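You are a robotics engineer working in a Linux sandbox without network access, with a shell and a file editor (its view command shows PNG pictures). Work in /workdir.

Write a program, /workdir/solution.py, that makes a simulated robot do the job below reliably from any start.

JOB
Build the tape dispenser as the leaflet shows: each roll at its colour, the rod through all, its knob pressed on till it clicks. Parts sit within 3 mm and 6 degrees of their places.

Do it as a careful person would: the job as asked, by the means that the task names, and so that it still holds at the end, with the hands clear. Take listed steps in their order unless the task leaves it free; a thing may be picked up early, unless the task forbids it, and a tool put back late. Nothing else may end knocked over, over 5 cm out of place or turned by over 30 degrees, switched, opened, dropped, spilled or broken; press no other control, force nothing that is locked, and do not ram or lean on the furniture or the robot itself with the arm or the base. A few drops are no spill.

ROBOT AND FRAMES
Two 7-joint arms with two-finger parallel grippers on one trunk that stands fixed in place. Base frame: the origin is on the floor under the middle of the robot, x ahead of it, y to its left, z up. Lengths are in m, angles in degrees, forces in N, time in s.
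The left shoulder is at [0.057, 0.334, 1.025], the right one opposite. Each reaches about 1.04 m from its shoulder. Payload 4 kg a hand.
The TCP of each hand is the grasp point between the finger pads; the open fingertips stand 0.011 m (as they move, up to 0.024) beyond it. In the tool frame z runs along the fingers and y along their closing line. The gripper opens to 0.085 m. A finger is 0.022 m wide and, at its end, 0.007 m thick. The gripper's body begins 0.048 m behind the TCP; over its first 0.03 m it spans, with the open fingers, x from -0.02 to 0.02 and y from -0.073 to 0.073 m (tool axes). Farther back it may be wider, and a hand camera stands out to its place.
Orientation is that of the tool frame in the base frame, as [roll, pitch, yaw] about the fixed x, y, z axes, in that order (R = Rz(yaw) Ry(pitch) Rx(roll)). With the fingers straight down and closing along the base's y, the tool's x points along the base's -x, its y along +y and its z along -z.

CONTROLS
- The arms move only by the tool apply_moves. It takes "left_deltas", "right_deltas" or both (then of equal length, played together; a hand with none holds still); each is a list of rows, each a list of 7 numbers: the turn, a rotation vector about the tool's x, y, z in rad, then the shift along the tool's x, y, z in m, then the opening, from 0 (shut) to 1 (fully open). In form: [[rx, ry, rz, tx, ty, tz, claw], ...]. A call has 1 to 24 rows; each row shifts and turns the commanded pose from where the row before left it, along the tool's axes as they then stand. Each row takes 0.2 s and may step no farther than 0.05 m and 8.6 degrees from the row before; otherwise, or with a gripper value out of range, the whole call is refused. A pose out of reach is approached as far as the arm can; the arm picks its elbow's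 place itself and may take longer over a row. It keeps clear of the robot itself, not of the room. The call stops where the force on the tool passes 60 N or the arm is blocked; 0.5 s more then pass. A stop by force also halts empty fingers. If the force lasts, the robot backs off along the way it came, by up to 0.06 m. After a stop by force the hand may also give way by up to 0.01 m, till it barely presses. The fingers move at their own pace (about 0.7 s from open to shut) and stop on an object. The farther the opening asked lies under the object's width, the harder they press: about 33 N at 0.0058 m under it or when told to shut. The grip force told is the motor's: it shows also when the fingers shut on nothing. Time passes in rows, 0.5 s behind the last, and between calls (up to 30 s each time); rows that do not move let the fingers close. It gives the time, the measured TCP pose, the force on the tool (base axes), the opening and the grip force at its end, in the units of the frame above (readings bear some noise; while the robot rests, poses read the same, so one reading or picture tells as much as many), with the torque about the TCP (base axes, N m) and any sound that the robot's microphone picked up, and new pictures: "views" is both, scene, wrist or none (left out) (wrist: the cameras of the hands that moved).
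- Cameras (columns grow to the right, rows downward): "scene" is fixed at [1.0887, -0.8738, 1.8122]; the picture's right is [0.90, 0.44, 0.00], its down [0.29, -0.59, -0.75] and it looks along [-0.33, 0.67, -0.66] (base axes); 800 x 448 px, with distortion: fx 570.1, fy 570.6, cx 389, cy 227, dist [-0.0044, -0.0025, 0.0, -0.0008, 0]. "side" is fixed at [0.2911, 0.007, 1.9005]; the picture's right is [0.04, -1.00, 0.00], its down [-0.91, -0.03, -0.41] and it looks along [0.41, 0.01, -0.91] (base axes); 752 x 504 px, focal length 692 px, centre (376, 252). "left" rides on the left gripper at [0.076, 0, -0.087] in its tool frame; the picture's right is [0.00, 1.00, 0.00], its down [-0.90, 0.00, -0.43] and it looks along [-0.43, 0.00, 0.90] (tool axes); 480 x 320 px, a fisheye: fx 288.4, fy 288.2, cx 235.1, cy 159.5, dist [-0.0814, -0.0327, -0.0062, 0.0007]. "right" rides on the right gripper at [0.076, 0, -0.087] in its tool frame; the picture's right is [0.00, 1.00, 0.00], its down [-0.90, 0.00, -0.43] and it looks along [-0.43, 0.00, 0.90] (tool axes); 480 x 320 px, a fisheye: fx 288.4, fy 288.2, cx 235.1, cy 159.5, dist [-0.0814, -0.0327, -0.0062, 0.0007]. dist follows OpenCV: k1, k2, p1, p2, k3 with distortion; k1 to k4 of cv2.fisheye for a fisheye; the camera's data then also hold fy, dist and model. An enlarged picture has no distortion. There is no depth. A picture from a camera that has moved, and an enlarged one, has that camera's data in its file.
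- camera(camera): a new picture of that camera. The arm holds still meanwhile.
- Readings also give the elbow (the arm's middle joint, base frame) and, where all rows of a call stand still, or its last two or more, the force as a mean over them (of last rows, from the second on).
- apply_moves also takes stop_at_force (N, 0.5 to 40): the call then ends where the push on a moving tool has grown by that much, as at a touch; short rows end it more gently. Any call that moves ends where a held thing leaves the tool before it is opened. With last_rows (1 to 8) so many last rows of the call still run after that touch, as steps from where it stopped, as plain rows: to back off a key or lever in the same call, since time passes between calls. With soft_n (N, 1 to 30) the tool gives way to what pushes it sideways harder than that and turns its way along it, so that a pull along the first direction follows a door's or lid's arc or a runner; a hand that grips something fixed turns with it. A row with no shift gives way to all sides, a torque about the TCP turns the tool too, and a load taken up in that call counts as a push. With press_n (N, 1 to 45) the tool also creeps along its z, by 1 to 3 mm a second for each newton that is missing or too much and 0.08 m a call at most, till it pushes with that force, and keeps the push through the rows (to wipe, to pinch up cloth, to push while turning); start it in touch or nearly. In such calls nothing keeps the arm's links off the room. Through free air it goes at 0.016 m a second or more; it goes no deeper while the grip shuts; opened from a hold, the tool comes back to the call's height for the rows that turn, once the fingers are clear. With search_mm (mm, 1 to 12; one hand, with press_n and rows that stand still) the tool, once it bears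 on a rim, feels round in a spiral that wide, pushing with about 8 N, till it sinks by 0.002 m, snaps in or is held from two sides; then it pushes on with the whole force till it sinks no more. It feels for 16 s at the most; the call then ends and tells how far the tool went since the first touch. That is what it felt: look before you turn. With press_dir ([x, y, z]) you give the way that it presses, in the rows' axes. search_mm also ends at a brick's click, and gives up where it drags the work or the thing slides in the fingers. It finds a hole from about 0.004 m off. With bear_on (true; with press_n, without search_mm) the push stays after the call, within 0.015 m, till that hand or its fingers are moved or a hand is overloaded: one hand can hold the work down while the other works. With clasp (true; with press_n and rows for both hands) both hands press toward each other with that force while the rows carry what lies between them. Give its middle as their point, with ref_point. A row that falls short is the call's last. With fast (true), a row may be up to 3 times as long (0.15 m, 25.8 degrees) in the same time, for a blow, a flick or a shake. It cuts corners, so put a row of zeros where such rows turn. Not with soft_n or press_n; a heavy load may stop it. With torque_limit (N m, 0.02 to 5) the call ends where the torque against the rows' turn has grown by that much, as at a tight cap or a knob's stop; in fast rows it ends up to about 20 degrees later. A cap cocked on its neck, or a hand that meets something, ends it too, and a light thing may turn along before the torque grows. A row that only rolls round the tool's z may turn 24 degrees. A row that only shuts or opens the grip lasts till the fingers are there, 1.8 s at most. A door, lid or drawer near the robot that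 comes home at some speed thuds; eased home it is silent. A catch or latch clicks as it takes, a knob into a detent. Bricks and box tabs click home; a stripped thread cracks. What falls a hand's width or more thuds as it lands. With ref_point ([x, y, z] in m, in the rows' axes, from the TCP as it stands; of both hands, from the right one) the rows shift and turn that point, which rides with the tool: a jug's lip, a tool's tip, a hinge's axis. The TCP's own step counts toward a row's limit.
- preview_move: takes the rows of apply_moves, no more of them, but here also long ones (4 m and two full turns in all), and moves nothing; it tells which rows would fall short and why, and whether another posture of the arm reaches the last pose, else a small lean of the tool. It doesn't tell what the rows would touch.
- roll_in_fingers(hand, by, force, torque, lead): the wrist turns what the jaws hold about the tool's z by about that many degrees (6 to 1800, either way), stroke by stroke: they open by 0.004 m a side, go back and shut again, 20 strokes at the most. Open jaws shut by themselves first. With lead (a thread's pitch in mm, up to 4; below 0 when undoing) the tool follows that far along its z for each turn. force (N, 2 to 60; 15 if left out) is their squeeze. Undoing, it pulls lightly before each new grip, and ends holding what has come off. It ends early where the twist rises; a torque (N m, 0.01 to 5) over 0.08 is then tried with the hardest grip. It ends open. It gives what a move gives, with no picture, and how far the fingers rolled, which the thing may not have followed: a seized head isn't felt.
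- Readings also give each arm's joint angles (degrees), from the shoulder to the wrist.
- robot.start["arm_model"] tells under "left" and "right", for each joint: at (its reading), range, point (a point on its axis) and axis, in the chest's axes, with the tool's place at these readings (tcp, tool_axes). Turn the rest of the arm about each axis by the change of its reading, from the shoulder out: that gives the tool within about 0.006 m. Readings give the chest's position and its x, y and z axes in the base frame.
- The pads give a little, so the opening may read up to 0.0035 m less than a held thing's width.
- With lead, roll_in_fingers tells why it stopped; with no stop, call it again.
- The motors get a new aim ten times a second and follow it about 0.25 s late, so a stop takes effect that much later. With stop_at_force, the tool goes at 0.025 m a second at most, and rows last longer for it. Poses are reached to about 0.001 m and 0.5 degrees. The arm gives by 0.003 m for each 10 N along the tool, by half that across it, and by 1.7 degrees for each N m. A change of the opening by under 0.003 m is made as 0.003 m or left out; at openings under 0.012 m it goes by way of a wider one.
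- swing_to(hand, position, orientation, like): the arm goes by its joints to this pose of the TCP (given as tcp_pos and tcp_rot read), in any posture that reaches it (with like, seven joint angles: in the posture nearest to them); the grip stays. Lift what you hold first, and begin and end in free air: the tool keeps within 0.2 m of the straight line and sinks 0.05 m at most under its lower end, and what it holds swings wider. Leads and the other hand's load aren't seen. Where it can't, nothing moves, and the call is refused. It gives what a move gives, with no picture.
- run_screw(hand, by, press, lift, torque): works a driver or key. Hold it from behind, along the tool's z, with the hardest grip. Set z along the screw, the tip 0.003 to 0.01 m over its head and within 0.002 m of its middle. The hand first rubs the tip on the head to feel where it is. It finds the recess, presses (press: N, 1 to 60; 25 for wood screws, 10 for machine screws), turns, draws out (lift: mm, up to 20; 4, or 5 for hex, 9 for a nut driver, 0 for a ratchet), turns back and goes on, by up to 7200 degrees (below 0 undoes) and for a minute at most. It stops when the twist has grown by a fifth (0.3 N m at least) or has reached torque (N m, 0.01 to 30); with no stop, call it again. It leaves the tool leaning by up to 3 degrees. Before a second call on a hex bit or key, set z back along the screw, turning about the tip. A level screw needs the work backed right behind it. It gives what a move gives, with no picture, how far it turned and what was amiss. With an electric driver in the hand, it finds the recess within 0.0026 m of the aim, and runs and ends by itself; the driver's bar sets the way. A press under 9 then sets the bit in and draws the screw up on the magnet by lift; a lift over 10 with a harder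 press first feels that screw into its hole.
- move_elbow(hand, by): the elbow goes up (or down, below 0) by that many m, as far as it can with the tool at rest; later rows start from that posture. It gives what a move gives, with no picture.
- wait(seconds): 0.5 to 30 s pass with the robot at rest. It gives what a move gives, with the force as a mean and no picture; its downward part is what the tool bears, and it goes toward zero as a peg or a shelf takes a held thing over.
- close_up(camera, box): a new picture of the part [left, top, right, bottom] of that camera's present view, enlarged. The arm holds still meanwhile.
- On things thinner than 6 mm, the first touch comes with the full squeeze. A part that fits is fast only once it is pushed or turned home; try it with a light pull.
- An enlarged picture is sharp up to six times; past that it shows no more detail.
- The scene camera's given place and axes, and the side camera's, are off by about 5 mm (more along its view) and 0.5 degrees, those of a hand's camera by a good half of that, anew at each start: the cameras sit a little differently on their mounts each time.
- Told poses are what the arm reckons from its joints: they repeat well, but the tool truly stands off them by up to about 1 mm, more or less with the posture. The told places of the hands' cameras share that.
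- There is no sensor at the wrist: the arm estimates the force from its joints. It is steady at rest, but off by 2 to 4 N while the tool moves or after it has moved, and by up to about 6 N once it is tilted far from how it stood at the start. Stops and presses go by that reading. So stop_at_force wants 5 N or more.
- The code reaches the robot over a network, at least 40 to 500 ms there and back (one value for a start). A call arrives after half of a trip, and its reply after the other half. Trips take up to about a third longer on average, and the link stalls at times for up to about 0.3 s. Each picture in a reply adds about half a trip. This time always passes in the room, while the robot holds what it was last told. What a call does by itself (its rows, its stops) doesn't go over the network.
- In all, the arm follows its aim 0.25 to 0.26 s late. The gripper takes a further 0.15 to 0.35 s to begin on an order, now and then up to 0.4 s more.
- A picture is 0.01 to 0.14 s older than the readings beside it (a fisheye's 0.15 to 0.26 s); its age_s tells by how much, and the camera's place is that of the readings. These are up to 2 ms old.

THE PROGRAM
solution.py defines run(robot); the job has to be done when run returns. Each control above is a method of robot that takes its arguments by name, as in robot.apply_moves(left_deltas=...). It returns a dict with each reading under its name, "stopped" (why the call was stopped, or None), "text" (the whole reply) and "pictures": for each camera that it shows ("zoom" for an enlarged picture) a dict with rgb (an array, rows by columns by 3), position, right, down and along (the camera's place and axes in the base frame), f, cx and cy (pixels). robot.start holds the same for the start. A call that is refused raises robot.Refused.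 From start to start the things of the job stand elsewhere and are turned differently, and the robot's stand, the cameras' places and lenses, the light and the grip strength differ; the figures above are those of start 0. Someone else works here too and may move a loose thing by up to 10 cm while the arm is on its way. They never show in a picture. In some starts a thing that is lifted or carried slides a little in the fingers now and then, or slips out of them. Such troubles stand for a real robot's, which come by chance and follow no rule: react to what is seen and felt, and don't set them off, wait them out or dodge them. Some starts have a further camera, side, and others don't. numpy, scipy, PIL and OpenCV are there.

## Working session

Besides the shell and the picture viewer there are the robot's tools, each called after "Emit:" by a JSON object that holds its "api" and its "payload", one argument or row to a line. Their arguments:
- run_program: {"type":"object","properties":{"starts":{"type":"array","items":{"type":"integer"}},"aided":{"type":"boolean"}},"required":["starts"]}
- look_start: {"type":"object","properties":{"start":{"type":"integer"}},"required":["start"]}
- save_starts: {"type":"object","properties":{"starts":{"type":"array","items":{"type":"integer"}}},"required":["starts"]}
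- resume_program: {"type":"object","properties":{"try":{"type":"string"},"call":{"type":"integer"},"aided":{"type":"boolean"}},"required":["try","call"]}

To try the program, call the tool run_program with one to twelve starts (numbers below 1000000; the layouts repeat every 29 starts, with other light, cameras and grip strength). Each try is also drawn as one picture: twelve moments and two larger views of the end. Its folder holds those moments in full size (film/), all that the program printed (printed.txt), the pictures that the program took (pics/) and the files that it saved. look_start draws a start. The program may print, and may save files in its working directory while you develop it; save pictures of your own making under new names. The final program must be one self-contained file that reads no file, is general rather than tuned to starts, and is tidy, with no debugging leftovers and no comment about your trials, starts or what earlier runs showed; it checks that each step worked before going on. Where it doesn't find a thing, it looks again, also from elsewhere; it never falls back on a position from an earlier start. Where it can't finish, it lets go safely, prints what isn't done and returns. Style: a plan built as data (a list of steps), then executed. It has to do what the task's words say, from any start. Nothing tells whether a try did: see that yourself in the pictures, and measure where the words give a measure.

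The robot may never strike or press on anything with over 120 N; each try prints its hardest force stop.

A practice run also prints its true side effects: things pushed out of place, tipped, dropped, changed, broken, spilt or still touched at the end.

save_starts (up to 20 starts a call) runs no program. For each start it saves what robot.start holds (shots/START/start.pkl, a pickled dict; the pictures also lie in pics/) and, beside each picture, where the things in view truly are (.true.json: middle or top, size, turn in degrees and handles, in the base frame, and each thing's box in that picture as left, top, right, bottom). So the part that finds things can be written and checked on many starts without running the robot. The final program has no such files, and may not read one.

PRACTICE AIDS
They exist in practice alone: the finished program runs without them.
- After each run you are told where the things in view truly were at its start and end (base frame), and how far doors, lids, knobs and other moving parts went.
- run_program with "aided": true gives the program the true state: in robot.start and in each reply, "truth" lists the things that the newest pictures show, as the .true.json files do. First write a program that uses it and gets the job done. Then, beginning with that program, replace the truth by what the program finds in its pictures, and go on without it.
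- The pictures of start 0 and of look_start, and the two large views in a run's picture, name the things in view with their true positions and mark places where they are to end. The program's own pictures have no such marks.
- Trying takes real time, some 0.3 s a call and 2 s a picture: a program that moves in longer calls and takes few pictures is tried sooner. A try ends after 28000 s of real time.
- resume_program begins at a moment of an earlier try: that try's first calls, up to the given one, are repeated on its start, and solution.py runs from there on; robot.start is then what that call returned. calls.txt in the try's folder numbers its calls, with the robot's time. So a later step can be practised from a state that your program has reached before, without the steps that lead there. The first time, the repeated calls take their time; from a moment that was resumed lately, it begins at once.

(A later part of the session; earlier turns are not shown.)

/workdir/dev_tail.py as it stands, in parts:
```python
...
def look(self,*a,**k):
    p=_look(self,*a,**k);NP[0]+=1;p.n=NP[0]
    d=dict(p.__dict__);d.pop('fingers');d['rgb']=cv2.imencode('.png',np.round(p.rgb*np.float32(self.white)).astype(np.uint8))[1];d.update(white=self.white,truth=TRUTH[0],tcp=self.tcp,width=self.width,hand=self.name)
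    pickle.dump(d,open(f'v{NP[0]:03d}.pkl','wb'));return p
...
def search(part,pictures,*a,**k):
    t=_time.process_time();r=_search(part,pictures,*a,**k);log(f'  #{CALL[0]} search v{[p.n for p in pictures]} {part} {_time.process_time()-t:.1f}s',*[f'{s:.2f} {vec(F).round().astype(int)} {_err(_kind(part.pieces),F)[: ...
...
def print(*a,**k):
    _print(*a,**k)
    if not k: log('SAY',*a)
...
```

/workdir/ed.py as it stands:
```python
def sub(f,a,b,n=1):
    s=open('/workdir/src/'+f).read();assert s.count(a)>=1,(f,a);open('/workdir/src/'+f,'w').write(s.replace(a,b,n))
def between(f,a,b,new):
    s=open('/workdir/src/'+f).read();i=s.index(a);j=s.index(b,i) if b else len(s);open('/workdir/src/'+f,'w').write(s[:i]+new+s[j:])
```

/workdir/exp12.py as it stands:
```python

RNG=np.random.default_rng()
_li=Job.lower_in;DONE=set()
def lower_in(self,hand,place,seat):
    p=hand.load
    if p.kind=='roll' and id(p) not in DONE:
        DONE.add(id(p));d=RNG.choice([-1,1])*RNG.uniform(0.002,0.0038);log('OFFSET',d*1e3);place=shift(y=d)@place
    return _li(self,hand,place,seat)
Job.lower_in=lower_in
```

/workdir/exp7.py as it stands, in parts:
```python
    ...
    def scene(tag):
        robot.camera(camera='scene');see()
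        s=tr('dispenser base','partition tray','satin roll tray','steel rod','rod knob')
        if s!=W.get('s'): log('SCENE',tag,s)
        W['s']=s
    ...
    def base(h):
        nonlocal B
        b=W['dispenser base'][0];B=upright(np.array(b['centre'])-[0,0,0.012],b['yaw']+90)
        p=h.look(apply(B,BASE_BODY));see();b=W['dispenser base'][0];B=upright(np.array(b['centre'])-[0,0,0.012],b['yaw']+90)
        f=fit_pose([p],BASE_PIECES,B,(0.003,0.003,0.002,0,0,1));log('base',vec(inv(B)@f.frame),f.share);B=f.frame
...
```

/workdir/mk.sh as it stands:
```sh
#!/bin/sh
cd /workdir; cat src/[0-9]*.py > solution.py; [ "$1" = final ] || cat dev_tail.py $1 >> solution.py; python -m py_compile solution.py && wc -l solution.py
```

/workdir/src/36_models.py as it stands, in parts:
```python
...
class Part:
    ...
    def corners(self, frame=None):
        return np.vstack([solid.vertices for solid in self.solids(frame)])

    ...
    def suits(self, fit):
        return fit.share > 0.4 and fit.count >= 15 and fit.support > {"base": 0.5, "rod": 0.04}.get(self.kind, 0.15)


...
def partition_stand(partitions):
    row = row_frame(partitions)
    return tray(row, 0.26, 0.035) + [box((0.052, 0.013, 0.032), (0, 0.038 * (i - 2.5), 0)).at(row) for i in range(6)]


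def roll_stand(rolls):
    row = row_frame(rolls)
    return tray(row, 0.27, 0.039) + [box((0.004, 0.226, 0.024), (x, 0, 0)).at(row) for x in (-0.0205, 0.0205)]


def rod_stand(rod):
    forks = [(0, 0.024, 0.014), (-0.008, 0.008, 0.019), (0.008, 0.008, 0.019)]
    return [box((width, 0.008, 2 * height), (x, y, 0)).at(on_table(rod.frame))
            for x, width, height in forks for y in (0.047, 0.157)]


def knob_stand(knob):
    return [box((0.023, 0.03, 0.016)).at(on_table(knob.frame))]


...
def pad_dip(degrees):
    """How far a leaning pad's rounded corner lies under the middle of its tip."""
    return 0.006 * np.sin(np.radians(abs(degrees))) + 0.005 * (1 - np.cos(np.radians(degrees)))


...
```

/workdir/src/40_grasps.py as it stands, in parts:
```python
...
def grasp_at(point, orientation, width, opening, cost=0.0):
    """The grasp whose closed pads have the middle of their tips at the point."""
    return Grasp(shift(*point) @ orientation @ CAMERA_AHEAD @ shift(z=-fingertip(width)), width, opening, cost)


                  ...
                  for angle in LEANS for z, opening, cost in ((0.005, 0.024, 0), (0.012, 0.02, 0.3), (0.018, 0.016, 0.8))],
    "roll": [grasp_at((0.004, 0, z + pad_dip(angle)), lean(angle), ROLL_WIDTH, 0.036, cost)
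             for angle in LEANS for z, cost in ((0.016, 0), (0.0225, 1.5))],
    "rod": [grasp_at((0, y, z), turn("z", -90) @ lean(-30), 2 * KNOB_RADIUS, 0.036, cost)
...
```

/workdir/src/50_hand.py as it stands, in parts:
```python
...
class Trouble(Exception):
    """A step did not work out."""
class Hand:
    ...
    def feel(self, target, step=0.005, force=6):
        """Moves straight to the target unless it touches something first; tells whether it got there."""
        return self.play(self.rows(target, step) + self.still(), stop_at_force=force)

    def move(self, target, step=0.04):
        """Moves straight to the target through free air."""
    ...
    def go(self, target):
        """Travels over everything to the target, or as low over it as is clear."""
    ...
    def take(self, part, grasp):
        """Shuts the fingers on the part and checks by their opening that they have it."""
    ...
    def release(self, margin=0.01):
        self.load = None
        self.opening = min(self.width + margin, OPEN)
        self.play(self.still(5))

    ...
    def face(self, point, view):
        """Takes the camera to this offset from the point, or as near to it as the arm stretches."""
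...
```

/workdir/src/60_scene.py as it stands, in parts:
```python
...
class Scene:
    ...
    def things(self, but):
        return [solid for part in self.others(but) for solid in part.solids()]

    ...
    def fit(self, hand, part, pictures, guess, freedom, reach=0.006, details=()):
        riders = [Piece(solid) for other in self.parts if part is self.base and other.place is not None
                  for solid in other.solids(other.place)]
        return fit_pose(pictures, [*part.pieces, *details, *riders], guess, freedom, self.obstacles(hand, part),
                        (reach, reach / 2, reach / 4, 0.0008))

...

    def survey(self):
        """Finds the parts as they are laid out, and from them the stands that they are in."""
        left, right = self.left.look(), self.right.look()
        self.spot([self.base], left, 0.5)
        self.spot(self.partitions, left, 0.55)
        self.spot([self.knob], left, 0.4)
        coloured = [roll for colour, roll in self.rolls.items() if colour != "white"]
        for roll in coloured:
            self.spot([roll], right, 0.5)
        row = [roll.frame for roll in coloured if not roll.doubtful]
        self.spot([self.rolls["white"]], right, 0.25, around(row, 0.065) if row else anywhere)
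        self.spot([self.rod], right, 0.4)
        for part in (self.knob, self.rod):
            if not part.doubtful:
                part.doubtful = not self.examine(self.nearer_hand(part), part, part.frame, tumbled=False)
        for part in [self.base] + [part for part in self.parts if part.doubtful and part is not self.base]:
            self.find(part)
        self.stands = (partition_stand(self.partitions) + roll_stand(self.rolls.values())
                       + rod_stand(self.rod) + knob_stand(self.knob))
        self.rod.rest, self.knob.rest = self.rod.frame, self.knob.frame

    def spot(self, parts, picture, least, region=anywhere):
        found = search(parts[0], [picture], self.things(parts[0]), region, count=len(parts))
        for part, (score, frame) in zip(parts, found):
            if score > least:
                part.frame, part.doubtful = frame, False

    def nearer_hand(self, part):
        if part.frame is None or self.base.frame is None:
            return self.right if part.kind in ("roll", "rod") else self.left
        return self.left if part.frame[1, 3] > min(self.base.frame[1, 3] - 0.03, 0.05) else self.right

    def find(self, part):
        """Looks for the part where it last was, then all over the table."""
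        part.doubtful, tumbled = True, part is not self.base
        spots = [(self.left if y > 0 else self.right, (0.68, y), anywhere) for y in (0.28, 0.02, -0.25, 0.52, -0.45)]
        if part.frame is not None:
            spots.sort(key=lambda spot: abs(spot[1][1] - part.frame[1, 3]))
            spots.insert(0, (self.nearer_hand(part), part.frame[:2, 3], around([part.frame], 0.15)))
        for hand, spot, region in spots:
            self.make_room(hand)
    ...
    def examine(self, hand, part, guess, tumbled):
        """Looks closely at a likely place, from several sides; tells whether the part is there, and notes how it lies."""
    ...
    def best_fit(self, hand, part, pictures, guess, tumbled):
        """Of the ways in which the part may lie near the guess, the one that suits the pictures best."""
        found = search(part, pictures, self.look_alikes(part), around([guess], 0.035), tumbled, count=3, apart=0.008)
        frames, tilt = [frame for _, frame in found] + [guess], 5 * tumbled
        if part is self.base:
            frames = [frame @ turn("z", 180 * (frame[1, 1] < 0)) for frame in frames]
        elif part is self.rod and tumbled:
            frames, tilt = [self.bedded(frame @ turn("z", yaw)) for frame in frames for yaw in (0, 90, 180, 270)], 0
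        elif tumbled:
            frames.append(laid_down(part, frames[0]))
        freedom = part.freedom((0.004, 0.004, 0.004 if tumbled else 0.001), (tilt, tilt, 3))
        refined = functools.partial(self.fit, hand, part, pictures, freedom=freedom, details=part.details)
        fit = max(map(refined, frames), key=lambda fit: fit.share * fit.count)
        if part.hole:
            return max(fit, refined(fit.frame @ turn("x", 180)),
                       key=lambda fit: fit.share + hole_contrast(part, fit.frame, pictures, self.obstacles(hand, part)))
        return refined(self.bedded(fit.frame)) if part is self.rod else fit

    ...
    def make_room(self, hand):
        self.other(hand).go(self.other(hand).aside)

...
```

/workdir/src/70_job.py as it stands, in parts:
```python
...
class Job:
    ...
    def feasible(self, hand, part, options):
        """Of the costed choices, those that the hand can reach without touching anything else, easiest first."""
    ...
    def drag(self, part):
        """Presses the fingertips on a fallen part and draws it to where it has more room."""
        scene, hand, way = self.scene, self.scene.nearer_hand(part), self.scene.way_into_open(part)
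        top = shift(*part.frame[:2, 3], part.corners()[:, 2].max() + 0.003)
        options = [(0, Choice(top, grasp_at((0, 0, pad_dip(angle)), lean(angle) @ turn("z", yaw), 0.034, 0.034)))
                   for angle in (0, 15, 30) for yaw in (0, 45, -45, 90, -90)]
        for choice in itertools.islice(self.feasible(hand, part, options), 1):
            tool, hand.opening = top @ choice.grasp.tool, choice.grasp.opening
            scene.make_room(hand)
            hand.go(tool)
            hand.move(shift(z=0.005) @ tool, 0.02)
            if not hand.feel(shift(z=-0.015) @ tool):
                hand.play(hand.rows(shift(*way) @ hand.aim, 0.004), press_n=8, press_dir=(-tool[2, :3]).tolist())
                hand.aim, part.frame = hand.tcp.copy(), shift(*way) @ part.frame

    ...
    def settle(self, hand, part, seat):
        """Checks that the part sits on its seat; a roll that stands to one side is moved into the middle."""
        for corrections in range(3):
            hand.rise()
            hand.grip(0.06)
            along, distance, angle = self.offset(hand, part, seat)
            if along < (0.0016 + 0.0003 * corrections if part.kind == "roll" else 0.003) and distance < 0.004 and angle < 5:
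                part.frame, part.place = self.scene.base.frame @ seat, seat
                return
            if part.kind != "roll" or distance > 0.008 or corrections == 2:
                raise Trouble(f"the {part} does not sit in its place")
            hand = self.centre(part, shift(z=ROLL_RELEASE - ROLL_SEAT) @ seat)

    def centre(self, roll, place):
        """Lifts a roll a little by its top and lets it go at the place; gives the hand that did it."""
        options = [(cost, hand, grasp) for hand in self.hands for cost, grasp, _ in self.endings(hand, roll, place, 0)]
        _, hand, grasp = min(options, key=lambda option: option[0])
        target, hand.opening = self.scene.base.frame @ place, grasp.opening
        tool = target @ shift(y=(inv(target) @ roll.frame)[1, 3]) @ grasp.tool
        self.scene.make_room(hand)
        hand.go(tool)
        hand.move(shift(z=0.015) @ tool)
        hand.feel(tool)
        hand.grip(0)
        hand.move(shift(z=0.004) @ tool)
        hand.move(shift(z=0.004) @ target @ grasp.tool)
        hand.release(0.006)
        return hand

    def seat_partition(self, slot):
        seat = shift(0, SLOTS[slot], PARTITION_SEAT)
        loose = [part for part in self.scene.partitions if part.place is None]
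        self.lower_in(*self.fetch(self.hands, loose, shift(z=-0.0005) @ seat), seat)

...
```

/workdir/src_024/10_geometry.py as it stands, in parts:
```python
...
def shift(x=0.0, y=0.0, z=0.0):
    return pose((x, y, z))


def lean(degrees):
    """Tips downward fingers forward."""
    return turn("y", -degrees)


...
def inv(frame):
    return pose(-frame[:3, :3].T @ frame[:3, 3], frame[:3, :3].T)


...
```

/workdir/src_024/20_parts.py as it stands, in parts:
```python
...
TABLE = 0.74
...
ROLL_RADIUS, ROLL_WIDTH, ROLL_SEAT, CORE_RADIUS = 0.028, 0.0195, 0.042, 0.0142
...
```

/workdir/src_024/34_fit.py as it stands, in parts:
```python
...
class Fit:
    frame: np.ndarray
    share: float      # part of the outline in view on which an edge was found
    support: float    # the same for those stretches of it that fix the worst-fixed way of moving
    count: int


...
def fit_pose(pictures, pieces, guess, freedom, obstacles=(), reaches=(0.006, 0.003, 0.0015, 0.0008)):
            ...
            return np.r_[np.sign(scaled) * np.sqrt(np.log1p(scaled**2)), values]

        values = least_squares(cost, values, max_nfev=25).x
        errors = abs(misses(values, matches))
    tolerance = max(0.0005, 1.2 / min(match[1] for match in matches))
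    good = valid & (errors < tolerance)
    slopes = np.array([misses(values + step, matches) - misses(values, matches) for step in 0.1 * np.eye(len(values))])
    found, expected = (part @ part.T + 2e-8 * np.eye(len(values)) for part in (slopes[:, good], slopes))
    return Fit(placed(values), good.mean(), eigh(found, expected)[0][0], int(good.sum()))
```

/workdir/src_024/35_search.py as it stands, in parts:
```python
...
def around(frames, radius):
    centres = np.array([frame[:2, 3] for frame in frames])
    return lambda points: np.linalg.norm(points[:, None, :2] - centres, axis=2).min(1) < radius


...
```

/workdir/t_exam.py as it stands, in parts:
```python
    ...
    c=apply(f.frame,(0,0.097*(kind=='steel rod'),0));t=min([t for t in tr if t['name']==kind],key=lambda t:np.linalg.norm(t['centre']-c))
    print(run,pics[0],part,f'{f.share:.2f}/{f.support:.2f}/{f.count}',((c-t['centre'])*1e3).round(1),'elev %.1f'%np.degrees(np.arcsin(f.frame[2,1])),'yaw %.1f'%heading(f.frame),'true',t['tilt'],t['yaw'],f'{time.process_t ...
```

View /workdir/tmp/a.png

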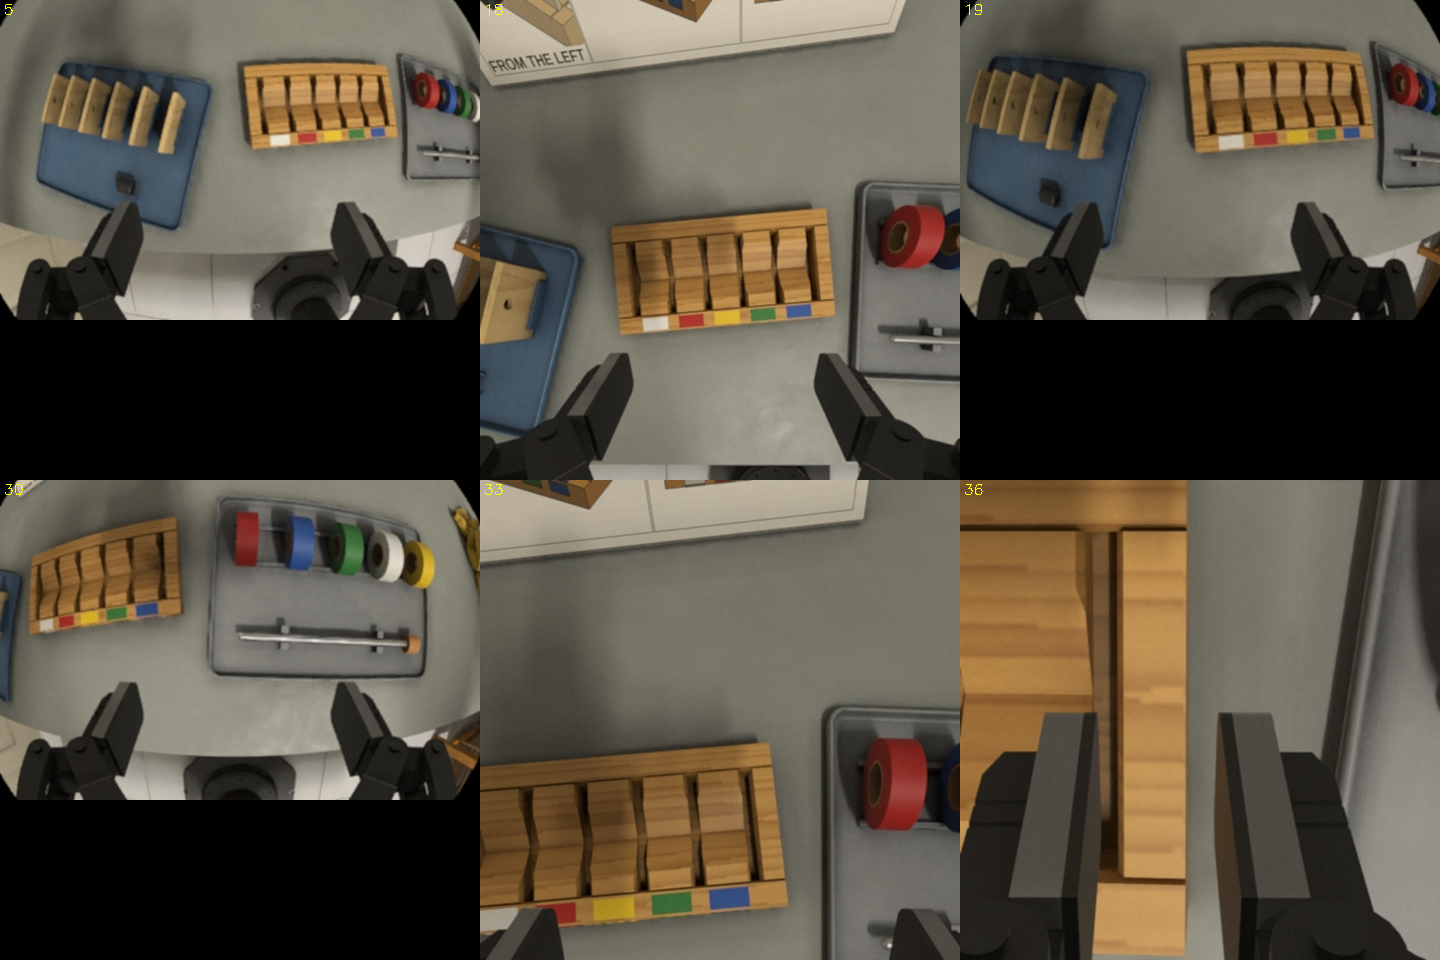

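```bash
cd /workdir && cat t_exam.py; python - <<'E'
from ed import *
between('60_scene.py','    def survey(','    def nearer_hand','''    def survey(self):
        """Finds the parts as they are laid out, and from them the stands that they are in."""
        rolls = sorted(self.rolls.values(), key=lambda roll: roll.colour == "white")
        self.spot([self.base], self.left.look())
        self.scan_tray(self.left, [self.partitions, [self.knob]])
        self.scan_tray(self.right, [[part] for part in (*rolls, self.rod)])
        for part in (self.knob, self.rod):
            if not part.doubtful:
                part.doubtful = not self.examine(self.nearer_hand(part), part, part.frame, tumbled=False)
        for part in [self.base] + [part for part in self.parts if part.doubtful and part is not self.base]:
            self.find(part)
        self.stands = partition_stand(self.partitions) + roll_stand(rolls) + rod_stand(self.rod) + knob_stand(self.knob)
        self.rod.rest, self.knob.rest = self.rod.frame, self.knob.frame

    def scan_tray(self, hand, groups):
        """Looks for groups of like parts from where the hand is, then from above those of them that it has seen."""
        parts = [part for group in groups for part in group]
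        for view in range(3):
            picture = hand.look()
            for part in parts:
                part.doubtful = True
            for group in groups:
                self.spot(group, picture)
            seen = [part.frame[:3, 3] for part in parts if not part.doubtful]
            if not seen or (view > 0 and len(seen) == len(parts)):
                return
            self.make_room(hand)
            hand.face(np.median(seen, axis=0), (-0.06, 0, 0.3))

    def spot(self, parts, picture):
        """Takes the best matches in the picture for these like parts."""
        least, region = {"base": 0.5, "partition": 0.55, "roll": 0.5}.get(parts[0].kind, 0.4), anywhere
        row = [roll.frame for roll in self.rolls.values() if not roll.doubtful]
        if parts[0].colour == "white" and row:      # it stands out less, but it is next to another roll
            least, region = 0.25, around(row, 0.065)
        for part, (score, frame) in zip(parts, search(parts[0], [picture], self.things(parts[0]), region, count=len(parts))):
            if score > least:
                part.frame, part.doubtful = frame, False

''')
sub('36_models.py','''        return fit.share > 0.4 and fit.count >= 15 and fit.support > {"base": 0.5, "rod": 0.04}.get(self.kind, 0.15)''',
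'''        return (fit.share > 0.4 and fit.count >= 15 and fit.support > {"base": 0.5, "rod": 0.04}.get(self.kind, 0.15)
                and self.corners(fit.frame)[:, 2].min() > TABLE - 0.005)''')
sub('34_fit.py','    count: int\n','    count: float      # of the points on which an edge was found, per picture\n')
sub('34_fit.py','int(good.sum()))','good.sum() / len(pictures))')
sub('60_scene.py','fit = max(map(refined, frames), key=lambda fit: fit.share * fit.count)','fit = max(map(refined, frames), key=lambda fit: fit.share * fit.count * (1 + part.suits(fit)))')
sub('40_grasps.py','''    "roll": [grasp_at((0.004, 0, z + pad_dip(angle)), lean(angle), ROLL_WIDTH, 0.036, cost)
             for angle in LEANS for z, cost in ((0.016, 0), (0.0225, 1.5))],''','''    "roll": [grasp_at((0.004, 0, z + pad_dip(angle)), lean(angle), ROLL_WIDTH, opening, cost)
             for angle in LEANS for z, opening, cost in ((0.016, 0.036, 0), (0.016, 0.028, 0.7), (0.022, 0.028, 1.5))],''')
between('70_job.py','    def centre(','    def seat_partition','''    def centre(self, hand, roll, place):
        """Lifts a roll a little by its top and lets it go at the place."""
        endings = self.endings(hand, roll, place, 0)
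        if not endings:
            raise Trouble(f"the {hand.name} hand cannot reach the {roll}")
        target, grasp = self.scene.base.frame @ place, min(endings, key=lambda ending: ending[0])[1]
        tool, hand.opening = target @ shift(y=(inv(target) @ roll.frame)[1, 3]) @ grasp.tool, ROLL_WIDTH + 0.008
        hand.go(tool)
        hand.move(shift(z=0.015) @ tool)
        if hand.feel(tool):
            hand.take(roll, grasp)
            hand.move(shift(z=0.004) @ tool)
            hand.move(shift(z=0.004) @ target @ grasp.tool)
            hand.release(0.006)

''')
sub('70_job.py','            hand = self.centre(part, shift','            self.centre(hand, part, shift')
sub('70_job.py','''        for choice in itertools.islice(self.feasible(hand, part, options), 1):''','''        for choice in itertools.islice(self.feasible(hand, part, options), int(way.any())):''')
E
sed -i 's|{f.support:.2f}/{f.count}|{f.support:.2f}/{f.count:.0f}|' dev_tail.py; grep -h "best_fit" runs/02[2-7]*/log.txt | python -c "
import sys,re,numpy as np,collections
o=collections.defaultdict(list)
for l in sys.stdin:
    m=re.search(r'v\[([^]]*)\] best_fit (\w+) ([\d.]+)/([-\d.]+)/(\d+).*err \[([^]]*)\]',l)
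    if m:
        e=np.linalg.norm(list(map(float,m[6].split())));n=len(m[1].split(','))
        if e<4 and float(m[3])>.4: o[m[2]].append(int(m[5])/n)
for k,v in o.items(): print(k,len(v),np.percentile(v,[0,5,25,50]))"
```

```text
from t_inv import *
from t_reach import mkjob
import sys,time
kinds=sys.argv[1].split(',');pat=sys.argv[2] if len(sys.argv)>2 else 'runs/0[12]*/f*.pkl'
for (run,pics,kind),v in inventory(pat).items():
    if kind.split()[-1] not in kinds: continue
    d=lf(run,v[0][0]);s=int(run.split('start')[1])%29;j,sc=mkjob(s);tr=d['pictures'][0].truth
    if kind=='satin roll':
        G=lf(run,max(v,key=lambda x:x[1])[0])['frame']
        c=d['pictures'][0].colours(apply(G,lathe((-.003,.024),(.003,.024)).vertices));t=np.median(chroma(c),axis=0)
        part=sc.rolls[min(COLOURS,key=lambda k:np.linalg.norm(t-COLOURS[k]))]
    else: part={'partition':sc.partitions[0],'steel rod':sc.rod,'rod knob':sc.knob}[kind]
    obs=d['obs'];sc.obstacles=lambda *a:obs
    sc.look_alikes=lambda p:[o for o in obs if len(o.vertices)==8 and abs(ConvexHull(o.vertices).volume-np.prod(PARTITION_SIZE))<1e-7 and p.kind in('partition','rod')]
    g=d['guess'] if run>='019' and run<'024' else lf(run,v[-1][0])['guess']
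    t0=time.process_time();f=sc.best_fit(j.left,part,d['pictures'],g,True)
    c=apply(f.frame,(0,0.097*(kind=='steel rod'),0));t=min([t for t in tr if t['name']==kind],key=lambda t:np.linalg.norm(t['centre']-c))
    print(run,pics[0],part,f'{f.share:.2f}/{f.support:.2f}/{f.count}',((c-t['centre'])*1e3).round(1),'elev %.1f'%np.degrees(np.arcsin(f.frame[2,1])),'yaw %.1f'%heading(f.frame),'true',t['tilt'],t['yaw'],f'{time.process_time()-t0:.0f}s',flush=True)
knob 85 [22.   25.08 42.5  51.  ]
rod 104 [31.4  32.23 33.2  34.6 ]
base 55 [232. 239. 274. 294.]
roll 94 [141.25 164.3  173.4  179.6 ]
partition 93 [ 43.6  71.   82.  107. ]
```

```bash
cd /workdir && ./mk.sh exp12.py && cp -r src src_028
```

```text
1788 solution.py
```

Emit:
{"api": "run_program", "payload": {
  "starts": [25,26,27,28],
  "aided": true
}}

```text
start 25: the program ran to its end; ended at 838 s after 462 calls; force stops 0; side effects: none; picture: runs/028_start25/film.png
truly, at the start (base frame, m): dispenser base middle [0.702, 0.179, 0.752], turned -85.0 degrees; partition middle [0.717, 0.558, 0.771], turned -104.0 degrees; partition middle [0.708, 0.521, 0.771], turned -104.0 degrees; partition middle [0.698, 0.484, 0.771], turned -104.0 degrees; partition middle [0.689, 0.447, 0.771], turned -104.0 degrees; partition middle [0.68, 0.41, 0.771], turned -104.0 degrees; partition middle [0.671, 0.374, 0.771], turned -104.0 degrees; satin roll middle [0.725, -0.146, 0.772], turned -93.0 degrees; satin roll middle [0.731, 0.007, 0.772], turned -93.0 degrees; satin roll middle [0.722, -0.197, 0.772], turned -93.0 degrees; satin roll middle [0.727, -0.095, 0.772], turned -93.0 degrees; satin roll middle [0.729, -0.044, 0.772], turned -93.0 degrees; steel rod middle [0.632, -0.092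, 0.758], turned 177.0 degrees; rod knob middle [0.594, 0.443, 0.755], turned -14.0 degrees; partition tray middle [0.66, 0.474, 0.748], turned -104.0 degrees; yellow t-shirt middle [0.778, -0.456, 0.77], its own corners (two of the hem, then the upper outer ends) [[0.767, -0.424, 0.749], [0.76, -0.45, 0.741], [0.692, -0.514, 0.741], [0.878, -0.429, 0.742]], the middle of its top edge [0.795, -0.5, 0.742], 21% lying open
truly, at the end (base frame, m): dispenser base middle [0.703, 0.221, 0.752], turned -84.0 degrees; partition middle [0.712, 0.134, 0.775], turned -84.0 degrees; partition middle [0.708, 0.168, 0.778], turned -84.0 degrees; partition middle [0.704, 0.198, 0.785], turned -84.0 degrees; partition middle [0.698, 0.229, 0.789], turned -82.0 degrees; partition middle [0.694, 0.261, 0.792], turned -83.0 degrees; partition middle [0.688, 0.291, 0.796], turned -88.0 degrees; satin roll middle [0.691, 0.278, 0.798], turned -89.0 degrees; satin roll middle [0.696, 0.246, 0.794], turned -82.0 degrees; satin roll middle [0.701, 0.21, 0.789], turned -84.0 degrees; satin roll middle [0.706, 0.182, 0.784], turned -84.0 degrees; satin roll middle [0.71, 0.152, 0.782], turned -84.0 degrees; steel rod middle [0.702, 0.206, 0.796], turned -133.0 degrees; rod knob middle [0.685, 0.309, 0.811], turned -28.0 degrees; partition tray middle [0.659, 0.477, 0.748], turned -104.0 degrees; yellow t-shirt middle [0.778, -0.456, 0.77], its own corners (two of the hem, then the upper outer ends) [[0.767, -0.424, 0.749], [0.76, -0.45, 0.741], [0.692, -0.514, 0.741], [0.878, -0.429, 0.742]], the middle of its top edge [0.795, -0.5, 0.742], 21% lying open
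roll onto mark 4: the green roll slipped out of the right hand
last look at rod, rolls and knob: the left hand did not get where it was sent
last look at rod, rolls and knob: the left hand cannot look there
Not done: last look at rod, rolls and knob

start 26: the program ran to its end; ended at 893 s after 467 calls; force stops 0; side effects: none; picture: runs/028_start26/film.png
truly, at the start (base frame, m): dispenser base middle [0.748, 0.005, 0.752], turned -87.0 degrees; partition middle [0.719, 0.353, 0.771], turned -90.0 degrees; partition middle [0.719, 0.315, 0.771], turned -90.0 degrees; partition middle [0.719, 0.277, 0.771], turned -90.0 degrees; partition middle [0.719, 0.239, 0.771], turned -90.0 degrees; partition middle [0.718, 0.201, 0.771], turned -90.0 degrees; partition middle [0.718, 0.163, 0.771], turned -90.0 degrees; satin roll middle [0.704, -0.326, 0.772], turned -89.0 degrees; satin roll middle [0.701, -0.173, 0.772], turned -89.0 degrees; satin roll middle [0.706, -0.377, 0.772], turned -89.0 degrees; satin roll middle [0.703, -0.275, 0.772], turned -89.0 degrees; satin roll middle [0.702, -0.224, 0.772], turned -89.0 degrees; steel rod middle [0.608, -0.278, 0.758], turned -179.0 degrees; rod knob middle [0.627, 0.212, 0.755], turned 0.0 degrees; partition tray middle [0.684, 0.258, 0.748], turned -90.0 degrees
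truly, at the end (base frame, m): dispenser base middle [0.75, 0.003, 0.752], turned -88.0 degrees; partition middle [0.752, -0.083, 0.775], turned -88.0 degrees; partition middle [0.751, -0.048, 0.775], turned -88.0 degrees; partition middle [0.75, -0.014, 0.775], turned -88.0 degrees; partition middle [0.749, 0.021, 0.775], turned -88.0 degrees; partition middle [0.747, 0.055, 0.775], turned -88.0 degrees; partition middle [0.746, 0.089, 0.775], turned -88.0 degrees; satin roll middle [0.747, 0.072, 0.782], turned -88.0 degrees; satin roll middle [0.748, 0.038, 0.782], turned -88.0 degrees; satin roll middle [0.75, 0.003, 0.782], turned -88.0 degrees; satin roll middle [0.751, -0.03, 0.782], turned -88.0 degrees; satin roll middle [0.752, -0.067, 0.782], turned -88.0 degrees; steel rod middle [0.748, 0.0, 0.785], turned -177.0 degrees; rod knob middle [0.744, 0.106, 0.785], turned -175.0 degrees; satin roll tray middle [0.664, -0.275, 0.749], turned -89.0 degrees; partition tray middle [0.684, 0.257, 0.748], turned -90.0 degrees
knob onto the rod: the knob is not where it was
The dispenser is built.

start 27: the program ran to its end; ended at 786 s after 502 calls; force stops 0; side effects: none; picture: runs/028_start27/film.png
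truly, at the start (base frame, m): dispenser base middle [0.74, 0.104, 0.752], turned -87.0 degrees; partition middle [0.735, 0.455, 0.771], turned -90.0 degrees; partition middle [0.735, 0.417, 0.771], turned -90.0 degrees; partition middle [0.735, 0.379, 0.771], turned -90.0 degrees; partition middle [0.735, 0.341, 0.771], turned -90.0 degrees; partition middle [0.735, 0.303, 0.771], turned -90.0 degrees; partition middle [0.735, 0.265, 0.771], turned -90.0 degrees; satin roll middle [0.734, -0.235, 0.772], turned -84.0 degrees; satin roll middle [0.717, -0.083, 0.772], turned -84.0 degrees; satin roll middle [0.74, -0.286, 0.772], turned -84.0 degrees; satin roll middle [0.729, -0.184, 0.772], turned -84.0 degrees; satin roll middle [0.723, -0.134, 0.772], turned -84.0 degrees; steel rod middle [0.634, -0.196, 0.758], turned -174.0 degrees; rod knob middle [0.643, 0.314, 0.755], turned 0.0 degrees; yellow t-shirt middle [0.778, -0.556, 0.77], its own corners (two of the hem, then the upper outer ends) [[0.767, -0.524, 0.749], [0.76, -0.55, 0.741], [0.692, -0.614, 0.741], [0.878, -0.529, 0.742]], the middle of its top edge [0.795, -0.6, 0.742], 21% lying open; partition tray middle [0.7, 0.36, 0.748], turned -90.0 degrees
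truly, at the end (base frame, m): dispenser base middle [0.744, 0.104, 0.752], turned -86.0 degrees; partition middle [0.75, 0.018, 0.775], turned -86.0 degrees; partition middle [0.748, 0.053, 0.775], turned -86.0 degrees; partition middle [0.746, 0.087, 0.775], turned -86.0 degrees; partition middle [0.744, 0.122, 0.775], turned -86.0 degrees; partition middle [0.741, 0.156, 0.775], turned -86.0 degrees; partition middle [0.739, 0.191, 0.775], turned -86.0 degrees; satin roll middle [0.74, 0.175, 0.782], turned -86.0 degrees; satin roll middle [0.742, 0.139, 0.782], turned -86.0 degrees; satin roll middle [0.744, 0.104, 0.782], turned -86.0 degrees; satin roll middle [0.747, 0.07, 0.782], turned -86.0 degrees; satin roll middle [0.749, 0.036, 0.782], turned -86.0 degrees; steel rod middle [0.744, 0.101, 0.785], turned -177.0 degrees; rod knob middle [0.738, 0.206, 0.785], turned 3.0 degrees; partition tray middle [0.702, 0.36, 0.748], turned -90.0 degrees; yellow t-shirt middle [0.778, -0.556, 0.77], its own corners (two of the hem, then the upper outer ends) [[0.767, -0.524, 0.749], [0.76, -0.55, 0.741], [0.692, -0.614, 0.741], [0.878, -0.529, 0.742]], the middle of its top edge [0.795, -0.6, 0.742], 21% lying open
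knob onto the rod: the knob has come off the rod
knob onto the rod: the knob has to go back on its stand for a new grip
The dispenser is built.

start 28: the program ran to its end; ended at 656 s after 435 calls; force stops 0; side effects: none; picture: runs/028_start28/film.png
truly, at the start (base frame, m): dispenser base middle [0.763, 0.094, 0.752], turned -102.0 degrees; partition middle [0.723, 0.452, 0.771], turned -88.0 degrees; partition middle [0.724, 0.414, 0.771], turned -88.0 degrees; partition middle [0.725, 0.376, 0.771], turned -88.0 degrees; partition middle [0.726, 0.338, 0.771], turned -88.0 degrees; partition middle [0.727, 0.3, 0.771], turned -88.0 degrees; partition middle [0.728, 0.262, 0.771], turned -88.0 degrees; satin roll middle [0.72, -0.228, 0.772], turned -93.0 degrees; satin roll middle [0.729, -0.076, 0.772], turned -93.0 degrees; satin roll middle [0.717, -0.279, 0.772], turned -93.0 degrees; satin roll middle [0.723, -0.177, 0.772], turned -93.0 degrees; satin roll middle [0.726, -0.126, 0.772], turned -93.0 degrees; steel rod middle [0.628, -0.173, 0.758], turned 177.0 degrees; rod knob middle [0.635, 0.308, 0.755], turned 1.0 degrees; satin roll tray middle [0.685, -0.175, 0.749], turned -93.0 degrees; partition tray middle [0.691, 0.356, 0.748], turned -88.0 degrees
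truly, at the end (base frame, m): dispenser base middle [0.765, 0.095, 0.752], turned -102.0 degrees; partition middle [0.747, 0.011, 0.775], turned -102.0 degrees; partition middle [0.754, 0.044, 0.775], turned -102.0 degrees; partition middle [0.761, 0.078, 0.775], turned -102.0 degrees; partition middle [0.769, 0.112, 0.775], turned -102.0 degrees; partition middle [0.776, 0.146, 0.775], turned -102.0 degrees; partition middle [0.783, 0.18, 0.775], turned -102.0 degrees; satin roll middle [0.78, 0.163, 0.782], turned -102.0 degrees; satin roll middle [0.773, 0.128, 0.782], turned -102.0 degrees; satin roll middle [0.765, 0.095, 0.782], turned -102.0 degrees; satin roll middle [0.758, 0.061, 0.782], turned -102.0 degrees; satin roll middle [0.751, 0.027, 0.782], turned -102.0 degrees; steel rod middle [0.763, 0.091, 0.785], turned 168.0 degrees; rod knob middle [0.786, 0.195, 0.785], turned -12.0 degrees; partition tray middle [0.691, 0.356, 0.748], turned -88.0 degrees; yellow t-shirt middle [0.778, -0.556, 0.77], its own corners (two of the hem, then the upper outer ends) [[0.767, -0.524, 0.749], [0.76, -0.55, 0.741], [0.692, -0.614, 0.741], [0.878, -0.529, 0.742]], the middle of its top edge [0.795, -0.6, 0.742], 21% lying open
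knob onto the rod: the knob is not where it was
The dispenser is built.
```

```bash
cd /workdir && ls && wc -l src/* && grep -n -B40 -m1 "did not get" runs/028_start25/log.txt | cut -c1-260
```

```text
__pycache__
dev_draw.py
dev_ik.py
dev_load.py
dev_shape.py
dev_src.py
dev_tail.py
ed.py
exp10.py
exp11.py
exp12.py
exp3.py
exp4.py
exp5.py
exp6.py
exp7.py
exp8.py
exp9.py
exp_lib.py
lg.sh
lgs.sh
mk.sh
mont.py
pics
runs
score.py
shots
show.py
solution.py
src
src_017
src_022
src_024
src_028
src_old
start0
t1.py
t_base.py
t_base2.py
t_col.py
t_dbg.py
t_edge.py
t_exam.py
t_fing.py
t_fits.py
t_hole.py
t_inv.py
t_ov.py
t_q.py
t_reach.py
t_rim.py
t_rod.py
t_rod2.py
t_rod3.py
t_rod4.py
t_rod5.py
t_rod6.py
t_rod7.py
t_roll.py
t_search.py
t_state.py
t_v.py
tmp
trk.py
   14 src/00_head.py
  115 src/10_geometry.py
   30 src/20_parts.py
   50 src/30_picture.py
   55 src/32_looks.py
  128 src/34_fit.py
  113 src/35_search.py
  164 src/36_models.py
  116 src/40_grasps.py
  207 src/50_hand.py
  249 src/60_scene.py
  425 src/70_job.py
   41 src/80_plan.py
 1707 total
434-    #377 t654.9 apply r p [ 597.4 -211.3  939.7] F [0.0, -0.8, 0.0] w 0.0 q [ 13  26  11 100 -30  37 -23]
435-    #378 t657.9 apply r p [713.6  36.8 851.3] F [-1.1, 0.0, 0.1] w 0.0 q [ 23  60  12  52 -45  59 -79]
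436-    #379 t659.9 apply r p [714.3  36.3 800. ] F [-0.5, 0.2, 2.3] w 0.0 q [ 22  64  11  54 -46  55 -76]
437-    #380 t661.0 apply r p [714.2  36.3 800. ] F [-0.4, 0.3, 2.2] w 0.0 q [ 22  64  11  54 -46  55 -76]
438-    #381 t663.1 apply r p [713.   51.  800.1] F [0.2, -2.9, 1.3] w 0.0 q [ 24  65  11  53 -46  55 -77]
439-    #382 t666.2 apply l p [643.4 280.  874.2] F [-2.0, -2.9, 0.9] w 0.0216 q [ 12  39  12  86 -13  44 -45]
440-    #383 t669.2 apply l p [689.9 322.6 857.5] F [-2.0, -2.1, 0.9] w 0.0216 q [  0  54  16  60 -29  72 -75]
441-    #384 t671.2 apply l p [691.4 323.3 806.7] F [-0.6, -1.2, 0.9] w 0.0216 q [  0  57  15  62 -30  66 -73]
442-  #385 f118 v[107] track_load knob 0.96/0.93/54 d [ 0.1 -0.1  0.6  0.2 -0.   0.2] err [ 0.4  1.  -0.1] yaw -1.6 tilt 90
443-  #385 f119 v[107] track_load knob 1.00/1.00/58 d [ 0.1  0.1  8.7  0.4 -0.   0.2] err [0.4 1.1 0. ] yaw -1.6 tilt 90
444-  #385 f120 v[107] track_load knob 0.34/0.13/24 d [ 0.  -3.7 -0.8 -4.6 -0.   0.1] err [  0.7  -2.7 -17.6] yaw -1.7 tilt 90
445-  #386 f121 v[108] offer_knob sight 0.72/0.31/34 d [-0.   0.1 -0.6  0.   0.   0. ] err [ 0.6  0.8 -0.4] yaw 0.4 tilt 0
446-    #387 t674.3 apply l p [691.1 312.  805.3] F [-0.6, -0.8, 1.4] w 0.0216 q [  1  57  15  63 -31  65 -73]
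447-    #388 t677.5 feel l p [693.2 294.1 805.2] F [-0.8, 3.4, 1.2] w 0.0216 q [  2  57  15  62 -31  65 -75]
448-    #389 t679.9 apply l p [692.8 291.3 805. ] F [-0.1, -1.2, 1.4] w 0.0328 q [  2  57  15  63 -31  65 -75]
449-    #390 t682.3 apply l p [690.7 314.9 805.5] F [0.5, -2.1, 2.0] w 0.0328 q [  0  57  15  63 -31  65 -73]
450-  #391 f122 v[109] offset knob 0.64/0.36/44 d [-0.   2.9 -1.6  2.3 -0.  -0.3] err [-0.3 -0.3 -0.4] yaw 0.1 tilt 90
451-  hole 0.10
452-STEP #391 knob pressed till it clicks
453-    #392 t683.8 apply r p [713.   51.5 800.3] F [-0.6, -0.6, 1.4] w 0.0 q [ 24  65  11  53 -46  55 -77]
454-    #393 t685.5 apply r p [713.   51.5 800.3] F [-0.6, -0.6, 1.4] w 0.0 q [ 24  65  11  53 -46  55 -77]
455-    #394 t687.1 apply l p [690.7 314.9 805.5] F [0.4, -2.2, 2.2] w 0.0212 q [  0  57  15  63 -31  65 -73]
456-    #395 t688.6 apply l p [691.2 313.5 806.2] F [0.5, 1.2, 1.1] w 0.0212 q [  1  57  15  62 -30  66 -74]
457-    #396 t691.0 apply l p [691.5 313.5 806.8] F [-0.7, 5.3, 1.2] w 0.0212 q [  1  57  15  62 -30  66 -74]
458-    #396 t691.0 apply r p [713.9  51.1 800.2] F [-1.2, -7.1, 0.9] w 0.0 q [ 24  65  11  52 -46  55 -78]
459-    #397 t693.4 apply l p [691.9 313.4 806.7] F [-1.8, 10.7, 1.1] w 0.0212 q [  1  57  16  62 -30  66 -75]
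460-    #397 t693.4 apply r p [715.6  51.5 800.3] F [-0.5, -13.6, 1.8] w 0.0 q [ 24  65  12  52 -46  55 -79]
461-    #398 t695.9 apply l p [692.3 312.9 806.9] F [-2.1, 17.1, 2.0] w 0.0212 q [  2  57  16  62 -30  66 -76]
462-    #398 t695.9 apply r p [718.1  52.  800.5] F [-0.5, -18.6, 4.2] w 0.0 q [ 24  65  12  51 -46  55 -80]
463-    #399 t698.3 apply l p [693.  312.  806.7] F [-3.6, 22.7, 2.4] w 0.0212 q [  2  57  16  62 -30  65 -76] heard: snap
464-    #399 t698.3 apply r p [720.2  52.7 800.5] F [-1.1, -25.3, 3.4] w 0.0 q [ 25  65  12  51 -45  55 -80] heard: snap
465-    #400 t700.1 apply l p [691.6 313.8 806. ] F [-1.9, 6.7, 2.3] w 0.0212 q [  1  57  15  62 -30  66 -75]
466-    #400 t700.1 apply r p [716.   52.8 800.4] F [2.6, -8.3, 1.4] w 0.0 q [ 24  65  11  52 -46  55 -78]
467-    #401 t701.9 apply l p [691.9 311.6 806.2] F [-2.4, 5.6, 2.6] w 0.0212 q [  1  57  15  62 -30  66 -75]
468-    #401 t701.9 apply r p [715.3  50.5 800.3] F [1.1, -5.9, 0.4] w 0.0 q [ 24  65  11  52 -46  54 -78]
469-    #402 t704.5 apply l p [688.9 345.2 805.7] F [0.3, -2.7, 2.1] w 0.0212 q [ -2  57  15  62 -30  67 -71]
470-    #402 t704.5 apply r p [716.5  16.4 800.4] F [-1.1, 1.9, 0.6] w 0.0 q [ 20  63  10  55 -46  55 -74]
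471-STEP #402 last look at rod, rolls and knob
472-    #403 t706.4 apply l p [688.1 344.9 850.8] F [-0.4, -1.9, 0.4] w 0.0195 q [ -2  54  16  60 -29  72 -73]
473-    #404 t707.5 apply l p [662.  359.5 872.4] F [0.0, -0.9, 1.5] w 0.0 q [ -3  47  14  70 -26  65 -60] stopped in row 2 (left hand): the held thing left the tool; the commanded pose is now the measured one
474:SAY last look at rod, rolls and knob: the left hand did not get where it was sent
```

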